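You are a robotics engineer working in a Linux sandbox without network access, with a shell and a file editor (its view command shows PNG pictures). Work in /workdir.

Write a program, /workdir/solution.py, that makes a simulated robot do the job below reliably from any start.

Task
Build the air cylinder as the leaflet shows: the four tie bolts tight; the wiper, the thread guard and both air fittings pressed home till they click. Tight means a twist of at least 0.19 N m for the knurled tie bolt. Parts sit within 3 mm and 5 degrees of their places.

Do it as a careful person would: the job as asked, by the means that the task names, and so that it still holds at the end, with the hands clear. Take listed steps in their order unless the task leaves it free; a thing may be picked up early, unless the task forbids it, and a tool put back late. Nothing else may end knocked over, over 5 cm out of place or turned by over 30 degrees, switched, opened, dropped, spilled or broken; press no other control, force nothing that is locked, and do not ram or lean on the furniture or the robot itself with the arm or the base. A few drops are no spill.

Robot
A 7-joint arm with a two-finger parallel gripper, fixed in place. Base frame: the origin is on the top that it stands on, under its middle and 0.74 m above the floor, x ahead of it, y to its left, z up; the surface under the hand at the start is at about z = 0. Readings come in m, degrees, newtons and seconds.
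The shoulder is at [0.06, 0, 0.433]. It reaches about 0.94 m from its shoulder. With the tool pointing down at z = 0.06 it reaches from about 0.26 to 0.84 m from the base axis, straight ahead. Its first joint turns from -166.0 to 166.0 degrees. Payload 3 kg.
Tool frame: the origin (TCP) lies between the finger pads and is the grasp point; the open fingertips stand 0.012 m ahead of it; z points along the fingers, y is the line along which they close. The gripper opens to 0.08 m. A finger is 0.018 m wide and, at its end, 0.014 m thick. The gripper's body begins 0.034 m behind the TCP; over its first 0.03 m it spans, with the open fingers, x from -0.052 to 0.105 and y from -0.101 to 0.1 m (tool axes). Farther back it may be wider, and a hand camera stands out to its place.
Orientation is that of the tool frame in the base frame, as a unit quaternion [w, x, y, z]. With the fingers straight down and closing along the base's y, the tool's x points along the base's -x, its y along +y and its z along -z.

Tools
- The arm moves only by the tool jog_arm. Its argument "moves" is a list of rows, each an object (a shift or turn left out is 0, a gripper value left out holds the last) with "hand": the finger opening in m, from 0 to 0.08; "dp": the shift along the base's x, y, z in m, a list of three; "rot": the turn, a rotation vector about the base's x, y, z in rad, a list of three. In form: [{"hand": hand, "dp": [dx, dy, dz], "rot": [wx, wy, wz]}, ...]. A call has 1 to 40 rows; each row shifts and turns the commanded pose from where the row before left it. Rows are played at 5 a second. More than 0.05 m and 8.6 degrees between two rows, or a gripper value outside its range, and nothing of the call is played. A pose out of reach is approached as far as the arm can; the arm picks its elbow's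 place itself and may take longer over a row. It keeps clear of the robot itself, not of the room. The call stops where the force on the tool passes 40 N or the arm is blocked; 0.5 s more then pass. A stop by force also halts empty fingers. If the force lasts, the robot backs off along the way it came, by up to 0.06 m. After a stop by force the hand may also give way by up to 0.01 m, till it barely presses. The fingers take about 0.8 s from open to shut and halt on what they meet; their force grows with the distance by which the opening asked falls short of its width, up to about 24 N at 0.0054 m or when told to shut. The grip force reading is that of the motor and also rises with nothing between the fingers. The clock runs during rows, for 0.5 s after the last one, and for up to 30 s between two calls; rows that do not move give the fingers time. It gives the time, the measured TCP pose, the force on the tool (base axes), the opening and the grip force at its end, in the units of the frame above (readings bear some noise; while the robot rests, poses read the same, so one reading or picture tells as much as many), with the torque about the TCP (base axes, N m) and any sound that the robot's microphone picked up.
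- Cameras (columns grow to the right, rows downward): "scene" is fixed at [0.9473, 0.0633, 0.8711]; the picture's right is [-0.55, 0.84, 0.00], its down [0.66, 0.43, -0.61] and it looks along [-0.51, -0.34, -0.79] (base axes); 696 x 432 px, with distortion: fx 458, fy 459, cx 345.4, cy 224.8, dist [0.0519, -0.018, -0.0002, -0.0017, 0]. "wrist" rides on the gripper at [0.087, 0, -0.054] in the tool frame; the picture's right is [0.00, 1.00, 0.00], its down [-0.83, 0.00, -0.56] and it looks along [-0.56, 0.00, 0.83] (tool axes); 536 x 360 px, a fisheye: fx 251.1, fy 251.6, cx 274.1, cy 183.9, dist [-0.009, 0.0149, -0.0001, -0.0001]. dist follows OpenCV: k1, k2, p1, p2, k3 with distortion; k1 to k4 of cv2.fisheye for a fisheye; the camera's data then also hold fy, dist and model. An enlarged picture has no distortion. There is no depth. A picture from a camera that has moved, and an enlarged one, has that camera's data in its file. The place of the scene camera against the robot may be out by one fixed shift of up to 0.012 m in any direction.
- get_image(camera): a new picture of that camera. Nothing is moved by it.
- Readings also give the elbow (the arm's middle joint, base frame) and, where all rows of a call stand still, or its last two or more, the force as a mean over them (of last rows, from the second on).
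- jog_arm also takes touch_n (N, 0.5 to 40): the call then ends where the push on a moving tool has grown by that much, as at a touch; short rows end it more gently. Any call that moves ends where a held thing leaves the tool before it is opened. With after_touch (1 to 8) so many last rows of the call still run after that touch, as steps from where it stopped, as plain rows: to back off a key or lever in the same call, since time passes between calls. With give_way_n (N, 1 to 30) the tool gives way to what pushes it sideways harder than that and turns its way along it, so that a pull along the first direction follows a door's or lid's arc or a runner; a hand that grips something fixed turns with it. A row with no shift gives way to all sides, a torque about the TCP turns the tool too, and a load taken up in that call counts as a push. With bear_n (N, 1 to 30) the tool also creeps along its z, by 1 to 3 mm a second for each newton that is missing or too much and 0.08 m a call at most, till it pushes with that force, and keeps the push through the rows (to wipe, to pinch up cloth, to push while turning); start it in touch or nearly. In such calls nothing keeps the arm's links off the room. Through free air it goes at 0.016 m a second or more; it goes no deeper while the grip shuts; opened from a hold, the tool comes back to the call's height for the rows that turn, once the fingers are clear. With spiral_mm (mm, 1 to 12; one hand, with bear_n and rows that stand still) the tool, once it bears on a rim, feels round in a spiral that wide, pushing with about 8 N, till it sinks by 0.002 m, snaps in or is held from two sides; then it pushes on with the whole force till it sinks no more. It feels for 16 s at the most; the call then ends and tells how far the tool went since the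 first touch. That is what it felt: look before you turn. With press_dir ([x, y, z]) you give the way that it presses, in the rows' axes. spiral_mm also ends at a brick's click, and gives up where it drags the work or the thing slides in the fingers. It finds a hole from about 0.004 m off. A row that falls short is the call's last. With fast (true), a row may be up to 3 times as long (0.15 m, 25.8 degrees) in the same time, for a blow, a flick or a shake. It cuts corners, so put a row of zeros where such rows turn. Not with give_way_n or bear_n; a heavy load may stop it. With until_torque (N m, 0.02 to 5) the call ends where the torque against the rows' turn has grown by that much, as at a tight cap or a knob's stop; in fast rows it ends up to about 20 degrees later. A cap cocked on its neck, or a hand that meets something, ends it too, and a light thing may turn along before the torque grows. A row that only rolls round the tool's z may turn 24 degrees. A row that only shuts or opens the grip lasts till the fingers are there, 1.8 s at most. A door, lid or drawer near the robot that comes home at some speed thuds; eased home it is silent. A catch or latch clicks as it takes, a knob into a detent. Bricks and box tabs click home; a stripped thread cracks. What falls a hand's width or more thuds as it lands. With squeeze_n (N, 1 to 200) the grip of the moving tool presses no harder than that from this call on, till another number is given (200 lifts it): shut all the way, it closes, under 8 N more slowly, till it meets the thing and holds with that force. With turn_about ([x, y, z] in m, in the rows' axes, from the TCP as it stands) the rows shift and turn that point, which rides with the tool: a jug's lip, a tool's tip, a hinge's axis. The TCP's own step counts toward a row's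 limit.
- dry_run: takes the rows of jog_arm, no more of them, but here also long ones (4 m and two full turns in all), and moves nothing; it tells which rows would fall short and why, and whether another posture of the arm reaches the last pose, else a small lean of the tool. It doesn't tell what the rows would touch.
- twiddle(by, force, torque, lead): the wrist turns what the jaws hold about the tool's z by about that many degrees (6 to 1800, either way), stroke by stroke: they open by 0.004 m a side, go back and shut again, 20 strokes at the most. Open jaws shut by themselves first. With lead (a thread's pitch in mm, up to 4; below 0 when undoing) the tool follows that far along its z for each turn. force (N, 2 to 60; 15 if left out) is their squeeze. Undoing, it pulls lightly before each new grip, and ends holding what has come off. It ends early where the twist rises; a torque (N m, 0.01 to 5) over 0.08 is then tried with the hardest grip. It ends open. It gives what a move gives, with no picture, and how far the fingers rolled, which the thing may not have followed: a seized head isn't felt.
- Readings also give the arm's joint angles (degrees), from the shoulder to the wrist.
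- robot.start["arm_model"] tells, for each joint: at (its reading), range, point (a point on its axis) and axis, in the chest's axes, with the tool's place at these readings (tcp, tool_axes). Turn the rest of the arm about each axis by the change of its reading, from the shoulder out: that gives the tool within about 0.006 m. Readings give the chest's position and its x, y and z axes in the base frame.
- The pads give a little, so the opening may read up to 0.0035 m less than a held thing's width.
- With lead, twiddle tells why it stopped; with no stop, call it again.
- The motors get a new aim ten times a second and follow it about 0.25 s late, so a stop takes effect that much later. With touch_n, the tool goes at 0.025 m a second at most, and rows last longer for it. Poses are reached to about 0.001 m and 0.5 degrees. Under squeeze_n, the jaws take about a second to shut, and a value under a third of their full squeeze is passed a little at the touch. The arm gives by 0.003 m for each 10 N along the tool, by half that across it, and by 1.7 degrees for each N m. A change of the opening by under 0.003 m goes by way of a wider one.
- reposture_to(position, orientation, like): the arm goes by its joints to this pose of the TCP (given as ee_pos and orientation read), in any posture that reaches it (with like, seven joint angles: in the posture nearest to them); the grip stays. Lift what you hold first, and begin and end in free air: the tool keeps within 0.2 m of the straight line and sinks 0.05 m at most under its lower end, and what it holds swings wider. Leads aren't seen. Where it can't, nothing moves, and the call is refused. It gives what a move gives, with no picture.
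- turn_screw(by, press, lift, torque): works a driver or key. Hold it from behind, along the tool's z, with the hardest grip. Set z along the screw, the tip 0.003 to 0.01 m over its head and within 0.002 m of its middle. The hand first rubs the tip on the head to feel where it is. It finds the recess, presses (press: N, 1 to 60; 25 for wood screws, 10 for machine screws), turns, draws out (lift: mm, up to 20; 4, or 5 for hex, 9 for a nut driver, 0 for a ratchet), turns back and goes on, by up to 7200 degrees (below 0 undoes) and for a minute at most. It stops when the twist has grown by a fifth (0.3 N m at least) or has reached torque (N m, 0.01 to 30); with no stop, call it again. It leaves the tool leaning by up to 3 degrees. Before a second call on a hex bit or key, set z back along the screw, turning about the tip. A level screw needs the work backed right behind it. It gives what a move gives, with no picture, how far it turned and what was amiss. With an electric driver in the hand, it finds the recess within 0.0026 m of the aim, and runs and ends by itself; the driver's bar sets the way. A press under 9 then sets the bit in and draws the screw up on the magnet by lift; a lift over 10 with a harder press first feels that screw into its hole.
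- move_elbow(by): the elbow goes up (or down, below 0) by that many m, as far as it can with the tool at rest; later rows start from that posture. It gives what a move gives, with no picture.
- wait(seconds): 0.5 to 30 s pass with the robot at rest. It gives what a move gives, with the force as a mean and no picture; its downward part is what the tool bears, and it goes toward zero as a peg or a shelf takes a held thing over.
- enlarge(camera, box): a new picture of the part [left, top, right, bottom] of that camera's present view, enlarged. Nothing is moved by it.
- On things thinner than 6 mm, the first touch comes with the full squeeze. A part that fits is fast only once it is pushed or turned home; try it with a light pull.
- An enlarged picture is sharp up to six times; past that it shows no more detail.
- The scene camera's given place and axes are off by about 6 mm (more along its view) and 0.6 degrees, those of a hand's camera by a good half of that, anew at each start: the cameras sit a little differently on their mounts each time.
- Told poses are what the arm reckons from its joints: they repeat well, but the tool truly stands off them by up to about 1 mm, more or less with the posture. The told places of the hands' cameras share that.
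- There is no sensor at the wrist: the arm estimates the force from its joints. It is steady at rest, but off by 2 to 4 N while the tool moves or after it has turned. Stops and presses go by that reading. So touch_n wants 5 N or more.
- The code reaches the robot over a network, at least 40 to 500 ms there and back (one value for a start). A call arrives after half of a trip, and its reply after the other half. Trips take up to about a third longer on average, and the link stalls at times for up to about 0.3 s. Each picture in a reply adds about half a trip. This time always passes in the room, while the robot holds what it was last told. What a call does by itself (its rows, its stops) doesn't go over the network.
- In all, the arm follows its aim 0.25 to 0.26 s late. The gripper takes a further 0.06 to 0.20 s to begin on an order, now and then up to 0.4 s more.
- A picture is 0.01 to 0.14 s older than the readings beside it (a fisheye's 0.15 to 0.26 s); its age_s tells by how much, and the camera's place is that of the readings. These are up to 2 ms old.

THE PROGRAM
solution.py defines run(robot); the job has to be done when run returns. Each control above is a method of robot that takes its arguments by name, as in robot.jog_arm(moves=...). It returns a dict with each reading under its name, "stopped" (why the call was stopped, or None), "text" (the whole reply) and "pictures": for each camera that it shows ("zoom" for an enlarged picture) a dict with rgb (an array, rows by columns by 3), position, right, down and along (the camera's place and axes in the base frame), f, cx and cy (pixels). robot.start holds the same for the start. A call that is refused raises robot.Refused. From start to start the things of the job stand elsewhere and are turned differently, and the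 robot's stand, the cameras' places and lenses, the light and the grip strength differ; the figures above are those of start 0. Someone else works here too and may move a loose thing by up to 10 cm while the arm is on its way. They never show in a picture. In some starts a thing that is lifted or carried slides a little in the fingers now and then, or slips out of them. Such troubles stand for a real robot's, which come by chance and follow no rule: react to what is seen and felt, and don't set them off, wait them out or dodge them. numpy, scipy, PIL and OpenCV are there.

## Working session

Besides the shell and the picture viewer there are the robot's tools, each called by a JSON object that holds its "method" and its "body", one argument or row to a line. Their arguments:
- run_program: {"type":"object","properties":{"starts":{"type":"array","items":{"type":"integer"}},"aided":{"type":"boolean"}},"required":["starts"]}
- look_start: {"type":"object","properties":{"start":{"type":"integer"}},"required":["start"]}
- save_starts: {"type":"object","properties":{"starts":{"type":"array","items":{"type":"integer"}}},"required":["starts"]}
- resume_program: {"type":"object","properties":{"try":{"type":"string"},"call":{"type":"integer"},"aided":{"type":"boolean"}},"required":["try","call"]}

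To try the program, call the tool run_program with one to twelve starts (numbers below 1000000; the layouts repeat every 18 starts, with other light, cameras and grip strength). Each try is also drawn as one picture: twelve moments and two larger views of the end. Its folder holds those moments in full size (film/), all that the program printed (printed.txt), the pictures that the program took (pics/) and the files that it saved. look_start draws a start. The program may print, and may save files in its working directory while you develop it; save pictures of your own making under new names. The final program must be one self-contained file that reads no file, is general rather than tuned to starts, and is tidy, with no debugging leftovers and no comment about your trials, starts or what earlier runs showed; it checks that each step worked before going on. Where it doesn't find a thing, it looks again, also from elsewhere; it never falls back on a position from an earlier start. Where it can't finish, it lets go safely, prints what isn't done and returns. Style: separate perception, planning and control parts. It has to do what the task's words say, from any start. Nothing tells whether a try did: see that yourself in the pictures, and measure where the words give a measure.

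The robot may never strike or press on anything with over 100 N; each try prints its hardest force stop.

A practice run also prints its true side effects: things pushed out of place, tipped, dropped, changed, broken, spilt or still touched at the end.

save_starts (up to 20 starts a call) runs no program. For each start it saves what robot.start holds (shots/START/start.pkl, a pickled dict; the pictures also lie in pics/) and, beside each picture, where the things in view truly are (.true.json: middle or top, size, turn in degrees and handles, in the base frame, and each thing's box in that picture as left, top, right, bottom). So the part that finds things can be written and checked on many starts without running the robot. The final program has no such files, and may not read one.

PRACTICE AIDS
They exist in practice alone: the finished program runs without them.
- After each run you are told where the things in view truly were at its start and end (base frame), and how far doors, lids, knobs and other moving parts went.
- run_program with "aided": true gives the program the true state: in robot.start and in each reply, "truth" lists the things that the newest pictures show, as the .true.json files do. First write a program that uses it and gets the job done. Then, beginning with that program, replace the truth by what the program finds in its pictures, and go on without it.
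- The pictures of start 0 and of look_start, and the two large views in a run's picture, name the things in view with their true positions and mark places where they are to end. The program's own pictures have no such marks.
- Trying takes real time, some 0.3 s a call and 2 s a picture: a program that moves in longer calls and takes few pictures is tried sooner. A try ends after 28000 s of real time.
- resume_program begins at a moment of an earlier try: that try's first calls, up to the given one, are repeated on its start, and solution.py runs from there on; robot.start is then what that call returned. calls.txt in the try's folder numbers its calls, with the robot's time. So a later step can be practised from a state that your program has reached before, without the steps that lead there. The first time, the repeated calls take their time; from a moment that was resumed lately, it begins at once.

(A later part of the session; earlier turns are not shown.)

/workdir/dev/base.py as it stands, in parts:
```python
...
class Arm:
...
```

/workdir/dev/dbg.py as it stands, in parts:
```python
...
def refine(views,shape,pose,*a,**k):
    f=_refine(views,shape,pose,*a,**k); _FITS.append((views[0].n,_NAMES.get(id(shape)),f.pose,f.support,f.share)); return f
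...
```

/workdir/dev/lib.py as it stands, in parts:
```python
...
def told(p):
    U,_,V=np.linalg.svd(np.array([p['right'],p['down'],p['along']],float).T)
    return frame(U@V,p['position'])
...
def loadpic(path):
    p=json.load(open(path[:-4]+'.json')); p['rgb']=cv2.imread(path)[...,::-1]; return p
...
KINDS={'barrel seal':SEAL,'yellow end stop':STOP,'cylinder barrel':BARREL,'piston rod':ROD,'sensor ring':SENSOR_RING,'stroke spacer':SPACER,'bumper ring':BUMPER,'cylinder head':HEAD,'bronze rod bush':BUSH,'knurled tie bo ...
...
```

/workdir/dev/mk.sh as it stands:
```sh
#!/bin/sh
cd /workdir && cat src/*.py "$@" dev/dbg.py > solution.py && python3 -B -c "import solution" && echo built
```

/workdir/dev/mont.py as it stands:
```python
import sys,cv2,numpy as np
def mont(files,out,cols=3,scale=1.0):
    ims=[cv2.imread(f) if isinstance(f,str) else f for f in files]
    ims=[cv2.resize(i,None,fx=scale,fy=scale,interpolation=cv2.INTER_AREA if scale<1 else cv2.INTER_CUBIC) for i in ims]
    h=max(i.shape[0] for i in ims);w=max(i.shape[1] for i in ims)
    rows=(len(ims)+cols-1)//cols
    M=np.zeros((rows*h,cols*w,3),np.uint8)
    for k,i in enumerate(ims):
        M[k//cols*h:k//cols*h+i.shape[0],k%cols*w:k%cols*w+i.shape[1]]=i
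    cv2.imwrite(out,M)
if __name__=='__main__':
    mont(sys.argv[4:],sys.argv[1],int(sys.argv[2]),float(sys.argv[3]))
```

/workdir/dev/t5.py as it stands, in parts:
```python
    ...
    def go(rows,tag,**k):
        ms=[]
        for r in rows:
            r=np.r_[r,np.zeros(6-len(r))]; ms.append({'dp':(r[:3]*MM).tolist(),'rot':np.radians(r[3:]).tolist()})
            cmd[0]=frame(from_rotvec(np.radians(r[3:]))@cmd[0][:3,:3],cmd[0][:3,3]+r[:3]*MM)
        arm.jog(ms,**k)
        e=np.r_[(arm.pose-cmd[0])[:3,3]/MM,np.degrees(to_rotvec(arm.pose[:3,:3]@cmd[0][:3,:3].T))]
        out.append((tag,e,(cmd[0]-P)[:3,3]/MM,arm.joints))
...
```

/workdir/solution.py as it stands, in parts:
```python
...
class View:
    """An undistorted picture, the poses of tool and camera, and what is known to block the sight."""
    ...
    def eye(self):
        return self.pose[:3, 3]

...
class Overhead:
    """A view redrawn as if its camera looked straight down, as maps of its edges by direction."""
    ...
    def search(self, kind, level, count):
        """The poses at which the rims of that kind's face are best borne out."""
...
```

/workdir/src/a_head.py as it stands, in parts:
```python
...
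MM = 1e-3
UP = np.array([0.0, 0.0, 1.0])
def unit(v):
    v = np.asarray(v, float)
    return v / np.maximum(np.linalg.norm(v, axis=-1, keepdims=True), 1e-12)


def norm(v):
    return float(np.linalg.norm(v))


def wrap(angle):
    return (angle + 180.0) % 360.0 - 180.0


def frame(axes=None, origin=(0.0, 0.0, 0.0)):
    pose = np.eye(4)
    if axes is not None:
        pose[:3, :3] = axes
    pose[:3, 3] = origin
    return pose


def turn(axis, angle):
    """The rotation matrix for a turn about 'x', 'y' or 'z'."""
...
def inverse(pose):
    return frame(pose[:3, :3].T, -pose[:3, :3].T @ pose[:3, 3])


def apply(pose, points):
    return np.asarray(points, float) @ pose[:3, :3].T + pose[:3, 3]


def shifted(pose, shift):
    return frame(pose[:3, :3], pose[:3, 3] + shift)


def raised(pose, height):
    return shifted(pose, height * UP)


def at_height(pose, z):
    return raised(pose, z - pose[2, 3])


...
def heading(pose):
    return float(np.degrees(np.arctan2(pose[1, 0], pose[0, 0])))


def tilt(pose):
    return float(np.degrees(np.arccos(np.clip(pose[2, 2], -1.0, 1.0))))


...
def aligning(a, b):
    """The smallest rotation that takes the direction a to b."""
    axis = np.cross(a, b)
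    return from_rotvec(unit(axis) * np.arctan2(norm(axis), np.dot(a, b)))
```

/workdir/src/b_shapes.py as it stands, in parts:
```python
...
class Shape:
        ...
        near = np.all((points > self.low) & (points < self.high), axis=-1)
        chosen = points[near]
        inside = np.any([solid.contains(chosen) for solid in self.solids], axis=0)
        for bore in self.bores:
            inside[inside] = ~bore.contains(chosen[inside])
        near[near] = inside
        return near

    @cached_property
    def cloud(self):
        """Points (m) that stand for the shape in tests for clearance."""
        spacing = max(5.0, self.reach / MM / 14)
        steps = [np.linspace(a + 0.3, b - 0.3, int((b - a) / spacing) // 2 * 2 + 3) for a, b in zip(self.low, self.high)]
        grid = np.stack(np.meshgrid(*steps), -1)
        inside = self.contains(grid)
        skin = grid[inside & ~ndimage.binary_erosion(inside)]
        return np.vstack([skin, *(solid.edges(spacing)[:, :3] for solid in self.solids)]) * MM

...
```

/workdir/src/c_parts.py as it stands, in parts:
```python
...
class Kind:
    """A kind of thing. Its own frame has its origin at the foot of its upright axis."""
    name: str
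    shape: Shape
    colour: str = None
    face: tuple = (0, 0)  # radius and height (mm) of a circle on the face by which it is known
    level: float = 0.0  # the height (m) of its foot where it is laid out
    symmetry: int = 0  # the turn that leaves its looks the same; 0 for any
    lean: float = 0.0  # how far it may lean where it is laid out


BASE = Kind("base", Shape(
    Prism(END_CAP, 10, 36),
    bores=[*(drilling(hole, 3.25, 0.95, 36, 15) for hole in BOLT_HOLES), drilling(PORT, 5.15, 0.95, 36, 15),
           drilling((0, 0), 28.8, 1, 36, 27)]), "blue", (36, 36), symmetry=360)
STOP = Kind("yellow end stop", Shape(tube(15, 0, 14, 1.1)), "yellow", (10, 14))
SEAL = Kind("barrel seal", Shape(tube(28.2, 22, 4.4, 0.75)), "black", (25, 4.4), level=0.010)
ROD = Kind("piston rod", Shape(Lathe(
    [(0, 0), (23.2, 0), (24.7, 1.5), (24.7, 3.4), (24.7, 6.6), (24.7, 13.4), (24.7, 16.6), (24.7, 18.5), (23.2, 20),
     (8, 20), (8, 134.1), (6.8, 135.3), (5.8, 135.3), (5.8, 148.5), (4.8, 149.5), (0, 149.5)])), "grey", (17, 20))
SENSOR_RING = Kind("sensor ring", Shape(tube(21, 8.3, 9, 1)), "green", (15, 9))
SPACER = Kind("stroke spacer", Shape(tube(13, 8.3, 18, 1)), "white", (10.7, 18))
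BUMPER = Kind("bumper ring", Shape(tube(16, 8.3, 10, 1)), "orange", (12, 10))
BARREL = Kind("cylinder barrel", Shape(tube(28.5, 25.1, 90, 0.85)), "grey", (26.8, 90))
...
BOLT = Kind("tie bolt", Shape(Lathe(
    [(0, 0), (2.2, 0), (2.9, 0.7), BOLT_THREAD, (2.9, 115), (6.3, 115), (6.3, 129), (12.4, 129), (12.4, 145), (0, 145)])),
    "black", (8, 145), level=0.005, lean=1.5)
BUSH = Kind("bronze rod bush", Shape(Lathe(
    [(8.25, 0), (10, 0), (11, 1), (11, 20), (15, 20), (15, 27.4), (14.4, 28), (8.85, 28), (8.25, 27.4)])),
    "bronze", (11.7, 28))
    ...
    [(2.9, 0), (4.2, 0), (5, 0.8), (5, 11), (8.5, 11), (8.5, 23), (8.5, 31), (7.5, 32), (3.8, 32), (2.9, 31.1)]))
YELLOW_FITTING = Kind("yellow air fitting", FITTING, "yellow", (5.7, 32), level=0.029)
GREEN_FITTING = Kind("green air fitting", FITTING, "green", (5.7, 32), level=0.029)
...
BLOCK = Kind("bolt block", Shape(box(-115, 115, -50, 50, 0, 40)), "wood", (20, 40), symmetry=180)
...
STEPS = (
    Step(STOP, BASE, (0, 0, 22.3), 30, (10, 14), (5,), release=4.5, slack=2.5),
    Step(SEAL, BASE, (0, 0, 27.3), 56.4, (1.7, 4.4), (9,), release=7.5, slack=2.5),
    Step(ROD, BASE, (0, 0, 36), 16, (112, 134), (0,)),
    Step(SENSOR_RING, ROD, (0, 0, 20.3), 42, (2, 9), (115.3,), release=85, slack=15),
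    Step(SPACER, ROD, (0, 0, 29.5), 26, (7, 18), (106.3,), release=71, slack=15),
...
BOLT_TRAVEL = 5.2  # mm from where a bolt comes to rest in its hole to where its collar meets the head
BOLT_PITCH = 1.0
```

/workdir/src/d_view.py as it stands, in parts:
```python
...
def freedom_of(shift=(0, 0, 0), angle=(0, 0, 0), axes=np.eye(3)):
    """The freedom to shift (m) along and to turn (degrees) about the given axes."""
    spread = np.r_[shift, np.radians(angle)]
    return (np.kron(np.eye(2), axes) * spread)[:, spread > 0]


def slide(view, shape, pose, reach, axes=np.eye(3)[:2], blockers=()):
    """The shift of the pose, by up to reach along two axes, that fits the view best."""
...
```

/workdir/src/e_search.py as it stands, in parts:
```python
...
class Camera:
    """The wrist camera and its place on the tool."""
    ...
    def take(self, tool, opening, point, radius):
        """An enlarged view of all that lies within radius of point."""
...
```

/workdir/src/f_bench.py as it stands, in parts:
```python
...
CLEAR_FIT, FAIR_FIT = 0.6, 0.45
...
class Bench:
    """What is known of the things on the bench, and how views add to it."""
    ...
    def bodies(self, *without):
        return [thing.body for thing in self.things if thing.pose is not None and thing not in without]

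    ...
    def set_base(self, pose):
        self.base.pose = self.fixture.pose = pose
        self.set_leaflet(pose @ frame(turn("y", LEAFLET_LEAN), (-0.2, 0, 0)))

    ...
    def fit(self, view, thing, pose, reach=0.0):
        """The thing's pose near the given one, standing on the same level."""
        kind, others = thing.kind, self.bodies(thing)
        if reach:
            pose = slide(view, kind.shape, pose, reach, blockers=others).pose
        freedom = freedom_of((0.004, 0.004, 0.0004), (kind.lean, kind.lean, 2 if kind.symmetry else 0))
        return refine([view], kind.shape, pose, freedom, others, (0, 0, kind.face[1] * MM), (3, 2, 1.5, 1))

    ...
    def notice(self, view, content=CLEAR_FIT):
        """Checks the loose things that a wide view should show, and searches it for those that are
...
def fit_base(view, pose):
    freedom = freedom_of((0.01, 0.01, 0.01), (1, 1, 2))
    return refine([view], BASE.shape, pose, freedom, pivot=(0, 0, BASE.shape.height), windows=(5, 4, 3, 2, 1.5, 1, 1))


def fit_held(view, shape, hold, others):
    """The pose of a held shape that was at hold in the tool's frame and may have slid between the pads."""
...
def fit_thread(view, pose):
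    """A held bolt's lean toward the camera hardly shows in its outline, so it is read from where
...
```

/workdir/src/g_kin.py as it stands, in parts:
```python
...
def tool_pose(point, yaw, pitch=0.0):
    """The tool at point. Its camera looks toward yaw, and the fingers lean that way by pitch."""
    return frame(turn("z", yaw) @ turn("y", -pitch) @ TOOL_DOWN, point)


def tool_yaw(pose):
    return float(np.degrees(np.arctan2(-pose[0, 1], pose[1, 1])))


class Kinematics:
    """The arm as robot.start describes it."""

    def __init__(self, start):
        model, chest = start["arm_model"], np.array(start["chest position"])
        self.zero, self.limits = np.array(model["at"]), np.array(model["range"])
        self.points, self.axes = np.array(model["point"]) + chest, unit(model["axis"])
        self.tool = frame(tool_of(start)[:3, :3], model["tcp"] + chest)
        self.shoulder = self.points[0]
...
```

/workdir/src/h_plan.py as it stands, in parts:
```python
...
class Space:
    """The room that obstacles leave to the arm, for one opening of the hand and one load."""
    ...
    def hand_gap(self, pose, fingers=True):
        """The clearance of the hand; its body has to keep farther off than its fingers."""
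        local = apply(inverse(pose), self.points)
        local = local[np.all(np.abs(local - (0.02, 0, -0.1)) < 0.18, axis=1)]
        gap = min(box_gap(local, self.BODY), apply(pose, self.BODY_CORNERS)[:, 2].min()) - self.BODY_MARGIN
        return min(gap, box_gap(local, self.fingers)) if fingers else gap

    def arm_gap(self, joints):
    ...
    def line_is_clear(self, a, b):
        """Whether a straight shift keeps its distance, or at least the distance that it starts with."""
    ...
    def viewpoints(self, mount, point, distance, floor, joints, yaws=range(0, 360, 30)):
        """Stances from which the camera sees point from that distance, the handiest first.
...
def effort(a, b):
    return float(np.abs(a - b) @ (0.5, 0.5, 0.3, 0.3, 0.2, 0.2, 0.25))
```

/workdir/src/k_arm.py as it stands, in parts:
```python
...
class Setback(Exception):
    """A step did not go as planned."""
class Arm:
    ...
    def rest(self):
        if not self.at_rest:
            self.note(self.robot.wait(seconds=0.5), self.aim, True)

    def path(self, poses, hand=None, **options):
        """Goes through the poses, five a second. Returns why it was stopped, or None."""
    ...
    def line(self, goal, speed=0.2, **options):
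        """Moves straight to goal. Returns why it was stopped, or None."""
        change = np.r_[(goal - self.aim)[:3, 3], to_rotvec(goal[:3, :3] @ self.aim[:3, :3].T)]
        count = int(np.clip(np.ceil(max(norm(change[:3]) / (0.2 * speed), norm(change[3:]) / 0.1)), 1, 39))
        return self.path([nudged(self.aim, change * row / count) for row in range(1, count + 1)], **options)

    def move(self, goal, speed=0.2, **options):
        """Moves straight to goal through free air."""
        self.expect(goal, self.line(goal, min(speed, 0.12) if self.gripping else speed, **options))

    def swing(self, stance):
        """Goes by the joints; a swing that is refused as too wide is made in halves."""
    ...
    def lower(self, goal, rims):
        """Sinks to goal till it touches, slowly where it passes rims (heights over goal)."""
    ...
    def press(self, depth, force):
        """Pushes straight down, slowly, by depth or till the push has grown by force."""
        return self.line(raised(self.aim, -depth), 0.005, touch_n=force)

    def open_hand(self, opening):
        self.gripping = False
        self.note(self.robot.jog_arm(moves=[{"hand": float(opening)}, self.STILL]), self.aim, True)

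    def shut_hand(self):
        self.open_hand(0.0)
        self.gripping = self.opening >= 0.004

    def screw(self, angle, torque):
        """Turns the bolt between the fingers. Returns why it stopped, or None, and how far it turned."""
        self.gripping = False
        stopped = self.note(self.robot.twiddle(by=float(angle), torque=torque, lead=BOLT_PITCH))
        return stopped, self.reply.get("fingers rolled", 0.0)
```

```bash
cd /workdir && cat > src/i_grasp.py <<'E'
PAD = np.array([(x, 0, z) for x in np.linspace(-9, 9, 19) for z in np.linspace(-5.5, 12, 18)]) * MM
PITCHES = (0, 10, -10, 18, -20, 25, -30, 32, -38, -43, -48, -56)


def grasp_pose(step, pose, yaw, pitch):
    """The tool's pose, for about that yaw and pitch, with the pads' contact centred on the part's axis."""
    shape, (tips, top) = step.kind.shape, np.array(step.grip) * MM
    ground = apply(pose, shape.cloud)[:, 2].min() + 1.2 * MM
    if tilt(pose) > 135:
        pose, tips, top = shape.flipped(pose), 1.5 * MM, shape.height - tips + 1.5 * MM
    axes, axis = tool_pose((0, 0, 0), yaw, pitch)[:3, :3], pose[:3, 2]
    axes = aligning(axes[:, 1], unit(axes[:, 1] - axis * (axis @ axes[:, 1]))) @ axes
    pad = PAD @ axes.T @ pose[:3, :3]
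    contact = pad[pad[:, 2] <= pad[:, 2].min() + top - tips].mean(0)
    tool = frame(axes, apply(pose, (-contact[0], -contact[1], tips - pad[:, 2].min())))
    return raised(tool, max(ground - apply(tool, PAD)[:, 2].min(), 0.0))


def pitch_of(hold):
    """The pitch at which the hand holds the part upright."""
    return float(np.degrees(np.arctan2(hold[0, 2], -hold[2, 2]))) * -1


def opening_for(step):
    return min(step.width * MM + 0.014, 0.08)


def best_stances(space, poses, joints, fingers=True):
    """The stances for those (pose, cost) options that are in reach and clear, the best first."""
    options = []
    for pose, cost in poses:
        gap = space.hand_gap(pose, fingers)
        stance = space.stance(pose) if gap > 1.5 * MM else None
        if stance and space.arm_gap(stance.joints) > 0:
            slack = np.abs(space.kinematics.limits - stance.joints[:, None]).min()
            cost += effort(joints, stance.joints) + 10 * max(15 - gap / MM, 0) + 8 * max(15 - slack, 0)
            options.append((cost + abs(stance.joints[2]), stance))
    return [stance for _, stance in sorted(options, key=lambda option: option[0])]


def grasps(space, step, pose, joints):
    """Stances that grip a part at pose; those with which it is best put in come first."""
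    if 30 < tilt(pose) < 150:
        along = np.degrees(np.arctan2(pose[1, 2], pose[0, 2]))
        yaws = [(along, 0), (along + 180, 0)]
    elif step.kind.symmetry:
        yaws = [(heading(pose) + yaw, abs(wrap(2 * yaw + 180))) for yaw in range(0, 360, 15)]
    else:
        yaws = [(yaw, 0) for yaw in range(0, 360, 10)]
    groups = {}
    for pitch, (yaw, cost) in itertools.product({*step.pitches, *PITCHES}, yaws):
        tool = grasp_pose(step, pose, yaw, pitch)
        misfit = abs(wrap(pitch_of(step.kind.handier(inverse(tool) @ pose)) - step.pitches[0]))
        groups.setdefault(round(misfit / 4), []).append((tool, cost))
    for misfit in sorted(groups):
        yield from best_stances(space, groups[misfit], joints)


def placings(space, kind, seat, hold, joints):
    """Stances that put a part, held at hold in the tool's frame, at seat."""
    facing = tool_yaw(seat @ inverse(hold)) - heading(seat)
    spins = [0] if kind.symmetry else np.arange(0, 360, 15) - facing
    return best_stances(space, [(seat @ frame(turn("z", spin)) @ inverse(hold), 0) for spin in spins], joints, False)


E
python3 - <<'E'
def sub(f,a,b):
    s=open(f).read(); assert s.count(a)==1,(f,a,s.count(a)); open(f,'w').write(s.replace(a,b))
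sub('src/i_grasp.py','np.arctan2(hold[0, 2], -hold[2, 2]))) * -1','np.arctan2(-hold[0, 2], -hold[2, 2])))')
sub('src/b_shapes.py','''    @cached_property
    def cloud''','''    def flipped(self, pose):
        """The pose turned end for end."""
        return pose @ frame(turn("x", 180), (0, 0, self.height))

    @cached_property
    def cloud''')
sub('src/c_parts.py','''    lean: float = 0.0  # how far it may lean where it is laid out
''','''    sunk: bool = False  # whether it is laid out in a hole of the block
    reversible: bool = False

    def handier(self, hold):
        """A reversible part's top is whichever end is nearer to the hand."""
        return self.shape.flipped(hold) if self.reversible and hold[2, 2] > 0 else hold
''')
s=open('src/c_parts.py').read()
s=s.replace('level=0.005, lean=1.5','level=0.005, sunk=True').replace('level=0.029)','level=0.029, sunk=True)')
import re
s=re.sub(r'^((?:STOP|SEAL|SENSOR_RING|SPACER|BUMPER|BARREL) = .*)\)$',r'\1, reversible=True)',s,flags=re.M)
open('src/c_parts.py','w').write(s)
sub('src/f_bench.py','''        freedom = freedom_of((0.004, 0.004, 0.0004), (kind.lean, kind.lean, 2 if kind.symmetry else 0))
''','''        lean = 0.15 if kind is BOLT else 0
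        freedom = freedom_of((0.004, 0.004, 0.0004), (lean, lean, 2 if kind.symmetry else 0))
''')
E
cat > src/m_job.py <<'E'
class Handler:
    """Looking, travelling, gripping and letting go."""

    def __init__(self, robot):
        self.arm, self.camera, self.bench = Arm(robot), Camera(robot), Bench()
        self.held, self.hold = None, None

    def space(self, *without, opening=None):
        load = (self.held.kind.shape, self.hold) if self.held else None
        opening = self.arm.opening if opening is None else opening
        return Space(self.arm.kinematics, self.bench.bodies(self.held, *without), opening, load)

    def look(self, point, radius):
        self.arm.rest()
        view = self.camera.take(self.arm.pose, self.arm.opening, point, radius)
        if self.held:
            self.held.pose = view.tool @ self.hold
        return view

    def set_out(self, space, stances, floor=None):
        """Goes to the top of the way down to the first stance that has a route; returns that way."""
        for stance in itertools.islice(stances, 10):
            route = space.route(self.arm.stance, stance, floor or self.bench.floor(self.held))
            if route:
                up, down = route
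                self.follow(up)
                self.arm.swing(down[0])
                return down
        return None

    def follow(self, way):
        for stance in way[1:]:
            self.arm.move(stance.pose)

    def go_to(self, space, stances, floor=None):
        way = self.set_out(space, stances, floor)
        self.follow(way or ())
        return bool(way)

    def visit(self, point, distance, floor=None, **options):
        space, floor = self.space(), floor or self.bench.floor()
        return self.go_to(space, space.viewpoints(self.camera.mount, point, distance, floor, self.arm.joints, **options), floor)

    def find_base(self):
        """Looks down from where the hand starts, and then round about."""
        above = at_height(self.arm.pose, 0.42)
        self.arm.line(above)
        bearing = self.arm.kinematics.bearing(above[:3, 3])
        for yaw, pitch in ((0, -15), (0, 10), (90, 10), (180, 10), (-90, 10)):
            stance = self.space().stance(tool_pose(above[:3, 3], bearing + yaw, pitch))
            if stance:
                self.arm.swing(stance)
                if self.bench.find_base(self.look(apply(stance.pose, (-0.07, 0, 0.4)), 0.32)):
                    return
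        raise Setback("the base was not found")

    def calibrate(self):
        """Learns the camera's mount and the base's pose from views of the base from all sides."""
        base, sightings = self.bench.base, []
        bearing = self.arm.kinematics.bearing(base.middle)
        for yaw, distance in ((-90, 0.24), (0, 0.24), (90, 0.24), (180, 0.24), (135, 0.34), (-45, 0.34),
                              (45, 0.28), (150, 0.28), (-70, 0.28)):
            if self.visit(base.middle, distance, yaws=[bearing + yaw]):
                view = self.look(base.middle, 0.085)
                guesses = [slide(view, BASE.shape, raised(base.pose, z * MM), 0.018) for z in (-6, -2, 2, 6)]
                fit = fit_base(view, max(guesses, key=lambda guess: guess.support).pose)
                if fit.support > 0.5:
                    sightings.append((view, fit.pose))
            if len(sightings) == 6:
                break
        if len(sightings) < 3:
            raise Setback("the base was not seen clearly enough to calibrate the camera")
        pose, spread = self.camera.calibrate(sightings)
        dbg('calibrated', len(sightings), spread / MM, pose[:3, 3] / MM, heading(pose))
        self.bench.set_base(pose)

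    def find_leaflet(self):
        for yaw in (180, 160, 200):
            middle = self.bench.leaflet.middle
            if self.visit(middle, 0.42, 0.28, yaws=[heading(self.bench.base.pose) + yaw]):
                if self.bench.find_leaflet(self.look(middle, 0.35)):
                    return

    def survey(self, content):
        kinematics = self.arm.kinematics
        for x, y in ((-0.09, 0), (-0.09, 0.32), (0.16, 0.32), (0.16, 0), (0.16, -0.32), (-0.09, -0.32)):
            point = apply(self.bench.base.pose, (x, y, 0))
            point += max(0.27 - kinematics.distance(point), 0) * turn("z", kinematics.bearing(point))[:, 0]
            if self.visit(point, 0.5, 0.25):
                self.bench.notice(self.look(point, 0.26), content)

    def seek(self, thing):
        """Looks for a thing round where it last was, and then all over the bench."""
        if thing.pose is not None:
            point = thing.middle * (1, 1, 0)
            if self.visit(point, 0.36):
                self.bench.notice(self.look(point, 0.18))
        if not thing.support:
            self.survey(CLEAR_FIT)
        if not thing.support:
            raise Setback("it was not found")

    def approach(self, step, thing, stances):
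        """Brings the open hand close before the thing, ready for one of the stances that grip it,
        and looks whether anything has been moved. Returns the pose at which to grip."""
        opening = opening_for(step)
        if abs(self.arm.opening - opening) > 2 * MM:
            self.rise()
            self.arm.open_hand(opening)
        space, beside = self.space(), self.space(thing)
        way = self.set_out(space, filter(None, (standoff(space, beside, thing, stance) for stance in stances)))
        if not way:
            raise Setback("it is out of the hand's reach")
        before = [other.pose for other in self.bench.things]
        self.bench.notice(self.look(thing.middle, 0.2))
        if not thing.support or any(has_moved(pose, other.pose) for pose, other in zip(before, self.bench.things)):
            raise Setback("something has been moved")
        self.follow(way)
        fit = self.bench.fit(self.look(thing.middle, thing.kind.shape.reach + 0.008), thing, thing.pose, 0.005)
        dbg('close look', fit.support, (fit.pose - thing.pose)[:3, 3] / MM, tilt(fit.pose), 'pitch', tool_pitch(self.arm.aim))
        if fit.support < 0.4:
            thing.support = 0.0
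            raise Setback("it is not where it was seen")
        thing.pose = fit.pose
        return grasp_pose(step, thing.pose, tool_yaw(self.arm.aim), tool_pitch(self.arm.aim))

    def grip(self, step, thing, grasp):
        arm = self.arm
        arm.move(grasp @ frame(None, (0, 0, 0.012 - norm((arm.aim - grasp)[:3, 3]))))
        arm.move(grasp, touch_n=8)
        arm.shut_hand()
        if not -4.5 < arm.opening / MM - step.width < 1.5:
            arm.open_hand(opening_for(step))
            raise Setback("the fingers did not close on it")
        hold = inverse(arm.pose) @ thing.pose
        hold[1, 3] -= apply(hold, (0, 0, np.mean(step.grip) * MM))[1]
        self.held, self.hold = thing, thing.kind.handier(hold)
        depth = BLOCK.shape.height - thing.kind.level if thing.kind.sunk else 0.0
        arm.move(raised(arm.aim, depth + 0.008), 0.06)

    def measure_hold(self):
        """Looks how the part sits between the fingers."""
        shape = self.held.kind.shape
        view = self.look(apply(self.arm.pose @ self.hold, shape.middle), shape.reach + 0.006)
        fit = fit_held(view, shape, self.hold, self.bench.bodies(self.held))
        pose = fit_thread(view, fit.pose) if self.held.kind is BOLT else fit.pose
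        if fit.support > 0.4 and pose is not None:
            dbg('hold', fit.support, (inverse(view.tool) @ pose - self.hold)[:3, 3] / MM, pitch_of(inverse(view.tool) @ pose))
            self.hold, self.held.pose = inverse(view.tool) @ pose, pose

    def let_go(self, step):
        self.arm.open_hand(step.width * MM + 0.007)
        self.held.pose, self.held = self.arm.pose @ self.hold, None

    def rise(self):
        """Lifts the empty hand straight up till the fingers are free to open and shut."""
        spaces = [self.space(opening=opening) for opening in (0.0, 0.027, 0.054, 0.08)]
        for height in np.arange(0.0, 0.2, 0.008):
            if min(space.hand_gap(raised(self.arm.aim, height)) for space in spaces) > 0.008:
                break
        if height:
            self.arm.line(raised(self.arm.aim, height), 0.1)


def has_moved(before, after):
    return after is not None and (before is None or norm(after[:3, 3] - before[:3, 3]) > 0.012)


# ======================================================================================
# The job
# ======================================================================================

class Job(Handler):
    TRIALS = np.array([(0, 0, 0), (0, 0, 0), (1.2, 0, 0), (-1.2, 0, 0), (0, 1.2, 0), (0, -1.2, 0)]) * MM
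    TORQUE = 0.25

    def seat_of(self, step, mate=None):
        mate = self.bench.thing(step.mate).pose if mate is None else mate
        return mate @ frame(turn("z", step.yaw), np.array(step.seat) * MM)

    def hover_of(self, step):
        """The height over its seat from which a part is lowered."""
        rod = self.bench.thing(ROD)
        if not rod.loose and step.seat[:2] == (0, 0):
            return rod.pose[2, 3] + ROD.shape.height + 0.014 - self.seat_of(step)[2, 3]
        return step.gates[0] * MM + 0.022

    def hovers(self, step, thing, hold):
        """Stances from which a part that is held like that can be lowered into its place."""
        space = Space(self.arm.kinematics, self.bench.bodies(thing), step.width * MM)
        lowest = raised(self.seat_of(step), (step.release + step.slack / 2) * MM)
        for stance in placings(space, step.kind, lowest, hold, self.arm.joints):
            hover = space.stance(raised(stance.pose, self.hover_of(step) - (step.release + step.slack / 2) * MM), stance.joints)
            if hover and space.gap(hover) > 0:
                yield hover

    def sight_seat(self, step):
        """The seat as it appears from the arm's present posture."""
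        mate = self.bench.thing(step.mate)
        view = self.look(mate.middle, mate.kind.shape.reach)
        freedom = freedom_of((0.001, 0.001, 0.0005), (0, 0, 0.5 if mate.kind.symmetry else 0))
        fit = refine([view], mate.kind.shape, mate.pose, freedom, self.bench.bodies(mate), windows=(4, 3, 2, 1.5, 1))
        dbg('mate', fit.support, fit.share, (fit.pose - mate.pose)[:3, 3] / MM, wrap(heading(fit.pose) - heading(mate.pose)))
        return self.seat_of(step, fit.pose if fit.support > FAIR_FIT else None)

    def fetch(self, step, thing):
        if not thing.support:
            self.seek(thing)
        stances = grasps(self.space(thing, opening=opening_for(step)), step, thing.pose, self.arm.joints)

        def needs_regrip(stance):
            return next(self.hovers(step, thing, step.kind.handier(inverse(stance.pose) @ thing.pose)), None) is None

        best = sorted(itertools.islice(stances, 8), key=needs_regrip) if step.kind.symmetry else []
        self.grip(step, thing, self.approach(step, thing, itertools.chain(best, stances)))

    def insert(self, step, thing):
        """Lowers the held part into its place; where it catches, lifts it and aims anew."""
        arm, hover = self.arm, self.hover_of(step)
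        for trial in self.TRIALS:
            self.measure_hold()
            seat = self.sight_seat(step)
            if not thing.kind.symmetry:
                seat = frame(aligning(thing.pose[:3, 2], UP) @ thing.pose[:3, :3], seat[:3, 3])
            goal = shifted(seat @ inverse(self.hold), turn("z", tool_yaw(arm.aim)) @ trial)
            arm.move(raised(goal, hover - 0.004), 0.05)
            enough = (step.gates[-1] - 3 if step.clicks else step.release + step.slack) * MM
            bottom = (step.release or -4) * MM
            for _ in step.gates:
                arm.lower(raised(goal, bottom), np.array([*step.gates, step.release]) * MM - bottom)
                dbg('down', (apply(arm.pose, self.hold[:3, 3]) - seat[:3, 3]) / MM)
                if (arm.pose - goal)[2, 3] < enough or arm.press(0.008, 13):
                    break
            if (arm.pose - goal)[2, 3] < enough:
                return
            dbg('CAUGHT', (apply(arm.pose, self.hold[:3, 3]) - seat[:3, 3]) / MM)
            arm.move(raised(goal, hover), 0.04)
        raise Setback("it did not go in")

    def press_home(self, step):
        """Presses the held part till it clicks."""
        clicks = self.arm.clicks
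        for force in (12, 20, 28, 35):
            self.arm.press(0.018, force)
            dbg('pressed', force, ((self.arm.pose @ self.hold) - self.seat_of(step))[:3, 3] / MM, self.arm.clicks - clicks)

    def height_over_seat(self, step, thing):
        """Looks at a part that has been put in. Returns how far it stands proud, or None if it is not seen there."""
        seat, shape, others = self.seat_of(step), thing.kind.shape, self.bench.bodies(thing)
        top = min(shape.height, 0.05)
        view = self.look(apply(seat, (*shape.middle[:2], shape.height - top / 2)), np.hypot(shape.radius, top / 2) + 0.008)
        guess = slide(view, shape, raised(seat, -0.002 * (step.kind is BOLT)), 0.005, np.array([UP, 0.2 * view.tool[:3, 1]]), others)
        freedom = freedom_of((0.0002, 0.0002, 0.003), (0, 0, 1 if thing.kind.symmetry else 0))
        fit = refine([view], shape, guess.pose, freedom, others, prior=seat)
        dbg('seated', fit.support, fit.share, (fit.pose - seat)[:3, 3] / MM, fit.pose[2, 3] / MM, wrap(heading(fit.pose) - heading(seat)))
        if fit.support < FAIR_FIT:
            return None
        thing.pose = fit.pose
        return (fit.pose - seat)[2, 3]

    def fit_part(self, step, thing):
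        self.fetch(step, thing)
        if not self.go_to(self.space(), self.hovers(step, thing, self.hold)):
            raise Setback("there is no way to its place")
        self.insert(step, thing)
        if step.clicks:
            self.press_home(step)
        self.let_go(step)
        thing.pose, thing.loose = self.seat_of(step), False
        self.rise()
        self.height_over_seat(step, thing)

    def turn_bolt(self, step, bolt, leave=None, most=2400):
        """Turns a bolt till it is tight, or till its collar stands leave (mm) over the head, by most degrees at most."""
        arm, opening = self.arm, opening_for(step)
        if abs(arm.opening - opening) > 2 * MM:
            arm.open_hand(opening)
        space, beside = self.space(), self.space(bolt)
        stances = grasps(beside, step, bolt.pose, arm.joints)
        if not self.go_to(space, filter(None, (standoff(space, beside, bolt, stance) for stance in stances))):
            raise Setback("a bolt is out of the hand's reach")
        gap = self.height_over_seat(step, bolt) / MM + BOLT_TRAVEL
        left = most if leave is None else (gap - leave) / BOLT_PITCH * 360
        arm.move(grasp_pose(step, bolt.pose, tool_yaw(arm.aim), 0), touch_n=8)
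        stopped, total = None, 0.0
        while not stopped and left - total > 20:
            stopped, rolled = arm.screw(min(left - total, 1800), self.TORQUE)
            total += rolled
        dbg('turned', gap, left, total, stopped)
        self.rise()
        self.height_over_seat(step, bolt)
        return stopped

    def tighten(self):
        bolts = [(step, thing) for step, thing in zip(STEPS, self.bench.parts) if step.kind is BOLT]
        for bolt in bolts[:2]:
            self.turn_bolt(*bolt, leave=0.8)
        for bolt in itertools.islice(itertools.cycle(bolts[:2]), 12):
            if self.turn_bolt(*bolt, most=150):
                break
        for bolt in bolts[2:] + bolts:
            self.turn_bolt(*bolt)

    def prepare(self):
        self.find_base()
        self.calibrate()
        self.find_leaflet()
        self.survey(0.8)

    def do(self, index):
        step, thing = STEPS[index], self.bench.parts[index]
        if step.kind is BUSH:
            self.tighten()
            dbg('=====', 'bush proper')
        for attempt in range(3):
            try:
                self.fit_part(step, thing)
                return
            except Setback as setback:
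                print(thing.kind.name, setback)
                if self.held:
                    raise

    def run(self):
        self.prepare()
        for index in range(len(STEPS)):
            self.do(index)


def run(robot):
    Job(robot).run()
E
cat >> src/i_grasp.py <<'E'
def standoff(space, beside, thing, grasp):
    """The stance just before a grasp, from which the hand goes straight to it; None if there is no room.
    beside is the space without the thing."""
    local = apply(inverse(grasp.pose) @ thing.pose, thing.kind.shape.cloud)
    back = 0.034 - local[np.abs(local[:, 0]) < 0.012, 2].min()
    stance = space.stance(grasp.pose @ frame(None, (0, 0, -back)), grasp.joints)
    return stance if stance and space.gap(stance) > 0 and beside.line_is_clear(grasp, stance) else None


E
python3 - <<'E'
def sub(f,a,b):
    s=open(f).read(); assert s.count(a)==1,(f,a,s.count(a)); open(f,'w').write(s.replace(a,b))
sub('/workdir/src/g_kin.py','''class Kinematics:''','''def tool_pitch(pose):
    return float(np.degrees(np.arctan2(-pose[2, 0], -pose[2, 2])))


class Kinematics:''')
E
cat > dev/p1.py <<'E'
# offline planning check over all layouts, from the saved truth
import sys; sys.path.insert(0,'/workdir/dev')
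from lib import *
def dbg(*a): pass
print(tool_pitch(tool_pose((0,0,0),30,20)), pitch_of(inverse(tool_pose((0,0,0),30,20))))
for n in (0,4):
    T=json.load(open(glob.glob(f'/workdir/shots/{n}/pics/*scene.true.json')[0])); print(type(T)); print([t['name'] for t in (T['things'] if isinstance(T,dict) else T)]); print((T['things'] if isinstance(T,dict) else T)[:3])
E
python3 dev/p1.py; ls shots/0 shots/0/pics
```

```text
20.0 20.0
<class 'dict'>
['barrel seal', 'yellow end stop', 'cylinder barrel', 'piston rod', 'sensor ring', 'stroke spacer', 'bumper ring', 'cylinder head', 'bronze rod bush', 'knurled tie bolt', 'knurled tie bolt', 'knurled tie bolt', 'knurled tie bolt', 'rod wiper', 'red thread guard', 'green air fitting']
[{'name': 'barrel seal', 'centre': [0.505, -0.178, 0.012], 'size': [0.057, 0.057, 0.004], 'yaw': -179.0, 'tilt': 0, 'foot_top_z': [0.01, 0.015], 'box': [355, 275, 381, 298]}, {'name': 'yellow end stop', 'centre': [0.591, -0.311, 0.007], 'size': [0.03, 0.03, 0.014], 'yaw': 67.0, 'tilt': 0, 'foot_top_z': [0.0, 0.014], 'box': [287, 280, 302, 295]}, {'name': 'cylinder barrel', 'centre': [0.395, -0.448, 0.045], 'size': [0.057, 0.057, 0.09], 'yaw': -4.0, 'tilt': 0, 'foot_top_z': [0.0, 0.09], 'box': [282, 171, 309, 213]}]
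<class 'dict'>
['barrel seal', 'yellow end stop', 'cylinder barrel', 'piston rod', 'sensor ring', 'stroke spacer', 'bumper ring', 'cylinder head', 'bronze rod bush', 'knurled tie bolt', 'knurled tie bolt', 'knurled tie bolt', 'knurled tie bolt', 'rod wiper', 'red thread guard', 'green air fitting']
[{'name': 'barrel seal', 'centre': [0.25, 0.558, 0.012], 'size': [0.057, 0.057, 0.004], 'yaw': -88.0, 'tilt': 0, 'foot_top_z': [0.01, 0.015], 'box': [268, 317, 300, 341]}, {'name': 'yellow end stop', 'centre': [0.168, 0.667, 0.007], 'size': [0.03, 0.03, 0.014], 'yaw': 170.0, 'tilt': 0, 'foot_top_z': [0.0, 0.014], 'box': [293, 379, 312, 399]}, {'name': 'cylinder barrel', 'centre': [0.375, 0.686, 0.045], 'size': [0.057, 0.057, 0.09], 'yaw': 100.0, 'tilt': 0, 'foot_top_z': [0.0, 0.09], 'box': [154, 317, 202, 383]}]
shots/0:
pics
start.pkl

shots/0/pics:
000_scene.json
000_scene.png
000_scene.true.json
000_wrist.json
000_wrist.png
000_wrist.true.json
```

```bash
cd /workdir && head -8 runs/009_start0/calls.txt; tail -3 runs/009_start0/calls.txt; grep '^[0-9]' runs/009_start0/log.txt | tail -2 | cut -c1-100; grep -c REFUSED runs/009_start0/log.txt; ls runs/009_start0/pics | head -8; python3 - <<'E'
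import json
T=json.load(open('/workdir/shots/0/pics/000_wrist.true.json')); print([t['name'] for t in T['things']], T.keys())
E
sed -n 1,55p dev/base.py
```

```text
1 1.2 s jog_arm
2 3.0 s reposture_to
3 4.1 s wait
4 4.2 s enlarge
5 7.8 s reposture_to
6 8.9 s wait
7 8.9 s enlarge
8 12.6 s reposture_to
491 887.4 s jog_arm
492 889.2 s jog_arm
493 890.0 s reposture_to
492 jog_arm n=5 dp=[0.0, 0.0, 143.7] -> t=889.2 p=[96.6, -384.6, 220.6] F=[-1.3, 0.2, 0.8] w=0.0 g=1
493 reposture_to  -> t=890.0 p=[96.6, -384.7, 220.4] F=[-1.2, 0.4, 1.2] w=0.0 g=18.6 STOPPED<the hel
0
000_scene.json
000_scene.png
000_wrist.json
000_wrist.png
004_zoom.json
004_zoom.png
008_zoom.json
008_zoom.png
['barrel seal', 'yellow end stop', 'cylinder barrel', 'piston rod', 'sensor ring', 'stroke spacer', 'bumper ring', 'cylinder head', 'bronze rod bush', 'knurled tie bolt', 'knurled tie bolt', 'knurled tie bolt', 'knurled tie bolt', 'rod wiper', 'red thread guard', 'green air fitting'] dict_keys(['time_s', 'things'])
import numpy as np, cv2, time, pickle, json
from scipy.spatial.transform import Rotation as Rot

def quat_to_mat(q):
    return Rot.from_quat([q[1],q[2],q[3],q[0]]).as_matrix()
def mat_to_quat(R):
    x,y,z,w=Rot.from_matrix(R).as_quat(); return [float(w),float(x),float(y),float(z)]
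DOWN=np.diag([-1.,1.,-1.])
def Rz(d): return Rot.from_euler('z',d,degrees=True).as_matrix()
def Ry(d): return Rot.from_euler('y',d,degrees=True).as_matrix()
def Rx(d): return Rot.from_euler('x',d,degrees=True).as_matrix()
def down(yaw,pitch=0): return Rz(yaw)@Ry(pitch)@DOWN
class Cam:
    def __init__(s,p):
        s.rgb=p.get('rgb'); s.pos=np.array(p['position'],float)
        s.R=np.array([p['right'],p['down'],p['along']],float)
        s.K=np.array([[p['f'],0,p['cx']],[0,p.get('fy',p['f']),p['cy']],[0,0,1.]])
        s.model=p.get('model'); s.dist=np.array(p.get('dist',[0]*5),float)
    def project(s,P):
        P=np.asarray(P,float); c=(P.reshape(-1,3)-s.pos)@s.R.T
        if s.model=='fisheye':
            r=np.hypot(c[:,0],c[:,1]); t=np.arctan2(r,c[:,2]); k=s.dist
            td=t*(1+k[0]*t**2+k[1]*t**4+k[2]*t**6+k[3]*t**8)
            n=c[:,:2]*(td/np.maximum(r,1e-12))[:,None]
            uv=n*[s.K[0,0],s.K[1,1]]+s.K[:2,2]
        else:
            uv=cv2.projectPoints(c,np.zeros(3),np.zeros(3),s.K,s.dist)[0][:,0]
        return uv.reshape(P.shape[:-1]+(2,))
    def rays(s,uv):
        uv=np.asarray(uv,float).reshape(-1,1,2)
        n=(cv2.fisheye.undistortPoints(uv,s.K,s.dist) if s.model=='fisheye' else cv2.undistortPoints(uv,s.K,s.dist))[:,0]
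        d=np.c_[n,np.ones(len(n))]@s.R
        return d/np.linalg.norm(d,axis=1)[:,None]
    def at_z(s,uv,z):
        d=s.rays(uv); return s.pos+d*((z-s.pos[2])/d[:,2])[:,None]
class Arm:
    def __init__(s,robot):
        s.r=robot; s.last=robot.start
        s.p=np.array(robot.start['ee_pos']); s.R=quat_to_mat(robot.start['orientation'])
    def rows(s,p0,R0,p1,R1,step=0.045,ang=8):
        dp=np.array(p1)-p0; rv=Rot.from_matrix(R1@R0.T).as_rotvec()
        n=int(max(1,np.ceil(np.linalg.norm(dp)/step),np.ceil(np.degrees(np.linalg.norm(rv))/ang)))
        return [{'dp':(dp/n).tolist(),'rot':(rv/n).tolist()} for _ in range(n)]
    def jog(s,rows,**kw):
        r=s.r.jog_arm(moves=rows,**kw); return s.take(r)
    def take(s,r):
        s.last=r; s.p=np.array(r['ee_pos']); s.R=quat_to_mat(r['orientation']); return r
    def go(s,p=None,R=None,hand=None,step=0.045,**kw):
        p=s.p if p is None else p; R=s.R if R is None else R
        rows=s.rows(s.p,s.R,p,R,step)
        if hand is not None: rows[0]['hand']=hand
        for i in range(0,len(rows),40):
            r=s.jog(rows[i:i+40],**kw)
            if r['stopped']: print('STOP',r['stopped']); break
        return r
```

```bash
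cd /workdir && cat >> dev/dbg.py <<'E'
def _snap(j):
    return dict(n=_N[0],things=[(t.pose,t.support,t.loose) for t in j.bench.things],colour=j.bench.table_colour,
                camera={k:v for k,v in j.camera.__dict__.items() if k!='robot'},kin=dict(j.arm.kinematics.__dict__),
                arm={k:v for k,v in j.arm.__dict__.items() if k not in('robot','kinematics','reply')})
def _restore(robot,S):
    j=Job.__new__(Job); j.bench=Bench(); j.held=j.hold=None
    for t,(p,s,l) in zip(j.bench.things,S['things']): t.pose,t.support,t.loose=p,s,l
    j.bench.table_colour=S['colour']
    j.camera=Camera.__new__(Camera); j.camera.__dict__.update(S['camera'],robot=robot)
    j.arm=Arm.__new__(Arm); j.arm.__dict__.update(S['arm'],robot=robot,kinematics=Kinematics.__new__(Kinematics)); j.arm.kinematics.__dict__.update(S['kin'])
    _N[0]=S['n']; return j
_do=Job.do
def _d(j,i):
    dbg('=====',STEPS[i].kind.name,i); _MISC.setdefault('snap',{})[i]=_pickle.dumps(_snap(j)); _do(j,i)
Job.do=_d
E
cat > dev/res.py <<'E'
# res.py RUN index [last] [extra.py]: builds a solution.py that resumes at that step; prints the call number
import sys,pickle,subprocess,base64
run,i=sys.argv[1],int(sys.argv[2]); last=int(sys.argv[3]) if len(sys.argv)>3 else 16
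S=pickle.load(open(f'/workdir/runs/{run}/dbg.pkl','rb'))['snap'][i]
subprocess.run(['/workdir/dev/mk.sh'])
open('/workdir/solution.py','a').write(f'''
import base64 as _b64
_S=_pickle.loads(_b64.b64decode({base64.b64encode(S)!r}))
def _run(robot):
    j=_restore(robot,_S)
    for i in range({i},{last}+1): j.do(i)
'''+''.join(open(f).read() for f in sys.argv[4:]))
print('call',pickle.loads(S)['n'])
E
cat > dev/lay.py <<'E'
import sys; sys.path.insert(0,'/workdir/dev')
from lib import *
L={}
D,_=load('009_start0'); blk=[f[2] for f in D['fits'] if f[1]=='BLOCK' and f[3]>.75][-1]
for k in ('GREEN_FITTING','BOLT'):
    print(k,{tuple((apply(inverse(blk),apply(f[2],(0,0,.14 if k=='BOLT' else 0)))[:2]/MM/2).round()*2) for f in D['fits'] if f[1]==k and f[3]>.7 and f[2][2,3]<.032 and f[0]<300})
for n in range(18):
    p=loadpic(f'/workdir/shots/{n}/pics/000_wrist.png'); K=np.array([[p['f'],0,p['cx']],[0,p['fy'],p['cy']],[0,0,1]]); K2=np.array([[380,0,268],[0,380,268],[0,0,1.]])
    R=turn('x',-25); m=cv2.fisheye.initUndistortRectifyMap(K,np.array(p['dist']),R,K2,(536,536),cv2.CV_32F)
    v=View(dict(rgb=cv2.remap(p['rgb'],*m,cv2.INTER_CUBIC),f=380,cx=268,cy=268),told(p)@frame(R.T),np.eye(4))
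    fits=[fit_base(v,q) for q in Overhead(v).search(BASE,0,3)]; f=max(fits,key=lambda f:f.support*f.share)
    T={}
    for c in ('scene','wrist'):
        for t in json.load(open(f'/workdir/shots/{n}/pics/000_{c}.true.json'))['things']: T[t['name'],tuple(t['centre'])]=t
    L[n]=dict(base=frame(turn('z',heading(f.pose)),(*f.pose[:2,3],0)),things=list(T.values()))
    print(n,round(f.support,2),f.pose[:2,3],round(heading(f.pose)),len(T),set(KINDS)-{k[0] for k in T})
pickle.dump(L,open('/workdir/dev/layouts.pkl','wb'))
E
python3 dev/lay.py
```

```text
GREEN_FITTING {(np.float64(62.0), np.float64(30.0)), (np.float64(-60.0), np.float64(30.0)), (np.float64(64.0), np.float64(30.0)), (np.float64(-58.0), np.float64(30.0))}
BOLT {(np.float64(-28.0), np.float64(-34.0)), (np.float64(94.0), np.float64(-32.0)), (np.float64(28.0), np.float64(-32.0)), (np.float64(-26.0), np.float64(-32.0)), (np.float64(-30.0), np.float64(-32.0)), (np.float64(94.0), np.float64(-30.0)), (np.float64(-88.0), np.float64(-30.0)), (np.float64(-92.0), np.float64(-30.0)), (np.float64(28.0), np.float64(-30.0)), (np.float64(-96.0), np.float64(-30.0)), (np.float64(-90.0), np.float64(-30.0)), (np.float64(30.0), np.float64(-30.0))}
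0 0.65 [ 0.4328 -0.3356] 90 16 {'yellow air fitting'}
1 0.72 [0.3272 0.4795] -180 16 {'yellow air fitting'}
2 0.72 [0.2788 0.2801] 180 16 {'yellow air fitting'}
3 0.69 [0.447  0.2265] -3 16 {'yellow air fitting'}
4 0.76 [0.332  0.3779] 180 16 {'yellow air fitting'}
5 0.74 [ 0.4304 -0.0334] 135 16 {'yellow air fitting'}
6 0.33 [0.6051 0.1698] -5 16 {'stroke spacer'}
7 0.79 [0.3275 0.279 ] 180 16 {'yellow air fitting'}
8 0.77 [0.335  0.3299] 180 16 {'yellow air fitting'}
9 0.69 [ 0.4301 -0.2301] 89 16 {'yellow air fitting'}
10 0.69 [0.5027 0.0374] 135 16 {'yellow air fitting'}
11 0.57 [0.3226 0.2812] -90 16 {'yellow air fitting'}
12 0.75 [0.4655 0.0741] 135 16 {'yellow air fitting'}
13 0.52 [0.2812 0.3288] 180 16 {'yellow air fitting'}
14 0.38 [0.3257 0.28  ] -89 16 {'yellow air fitting'}
15 0.3 [0.6082 0.3303] 1 16 {'yellow air fitting'}
16 0.35 [0.5449 0.1205] 87 16 {'yellow air fitting'}
17 0.37 [ 0.5322 -0.1154] 160 16 {'yellow air fitting'}
```

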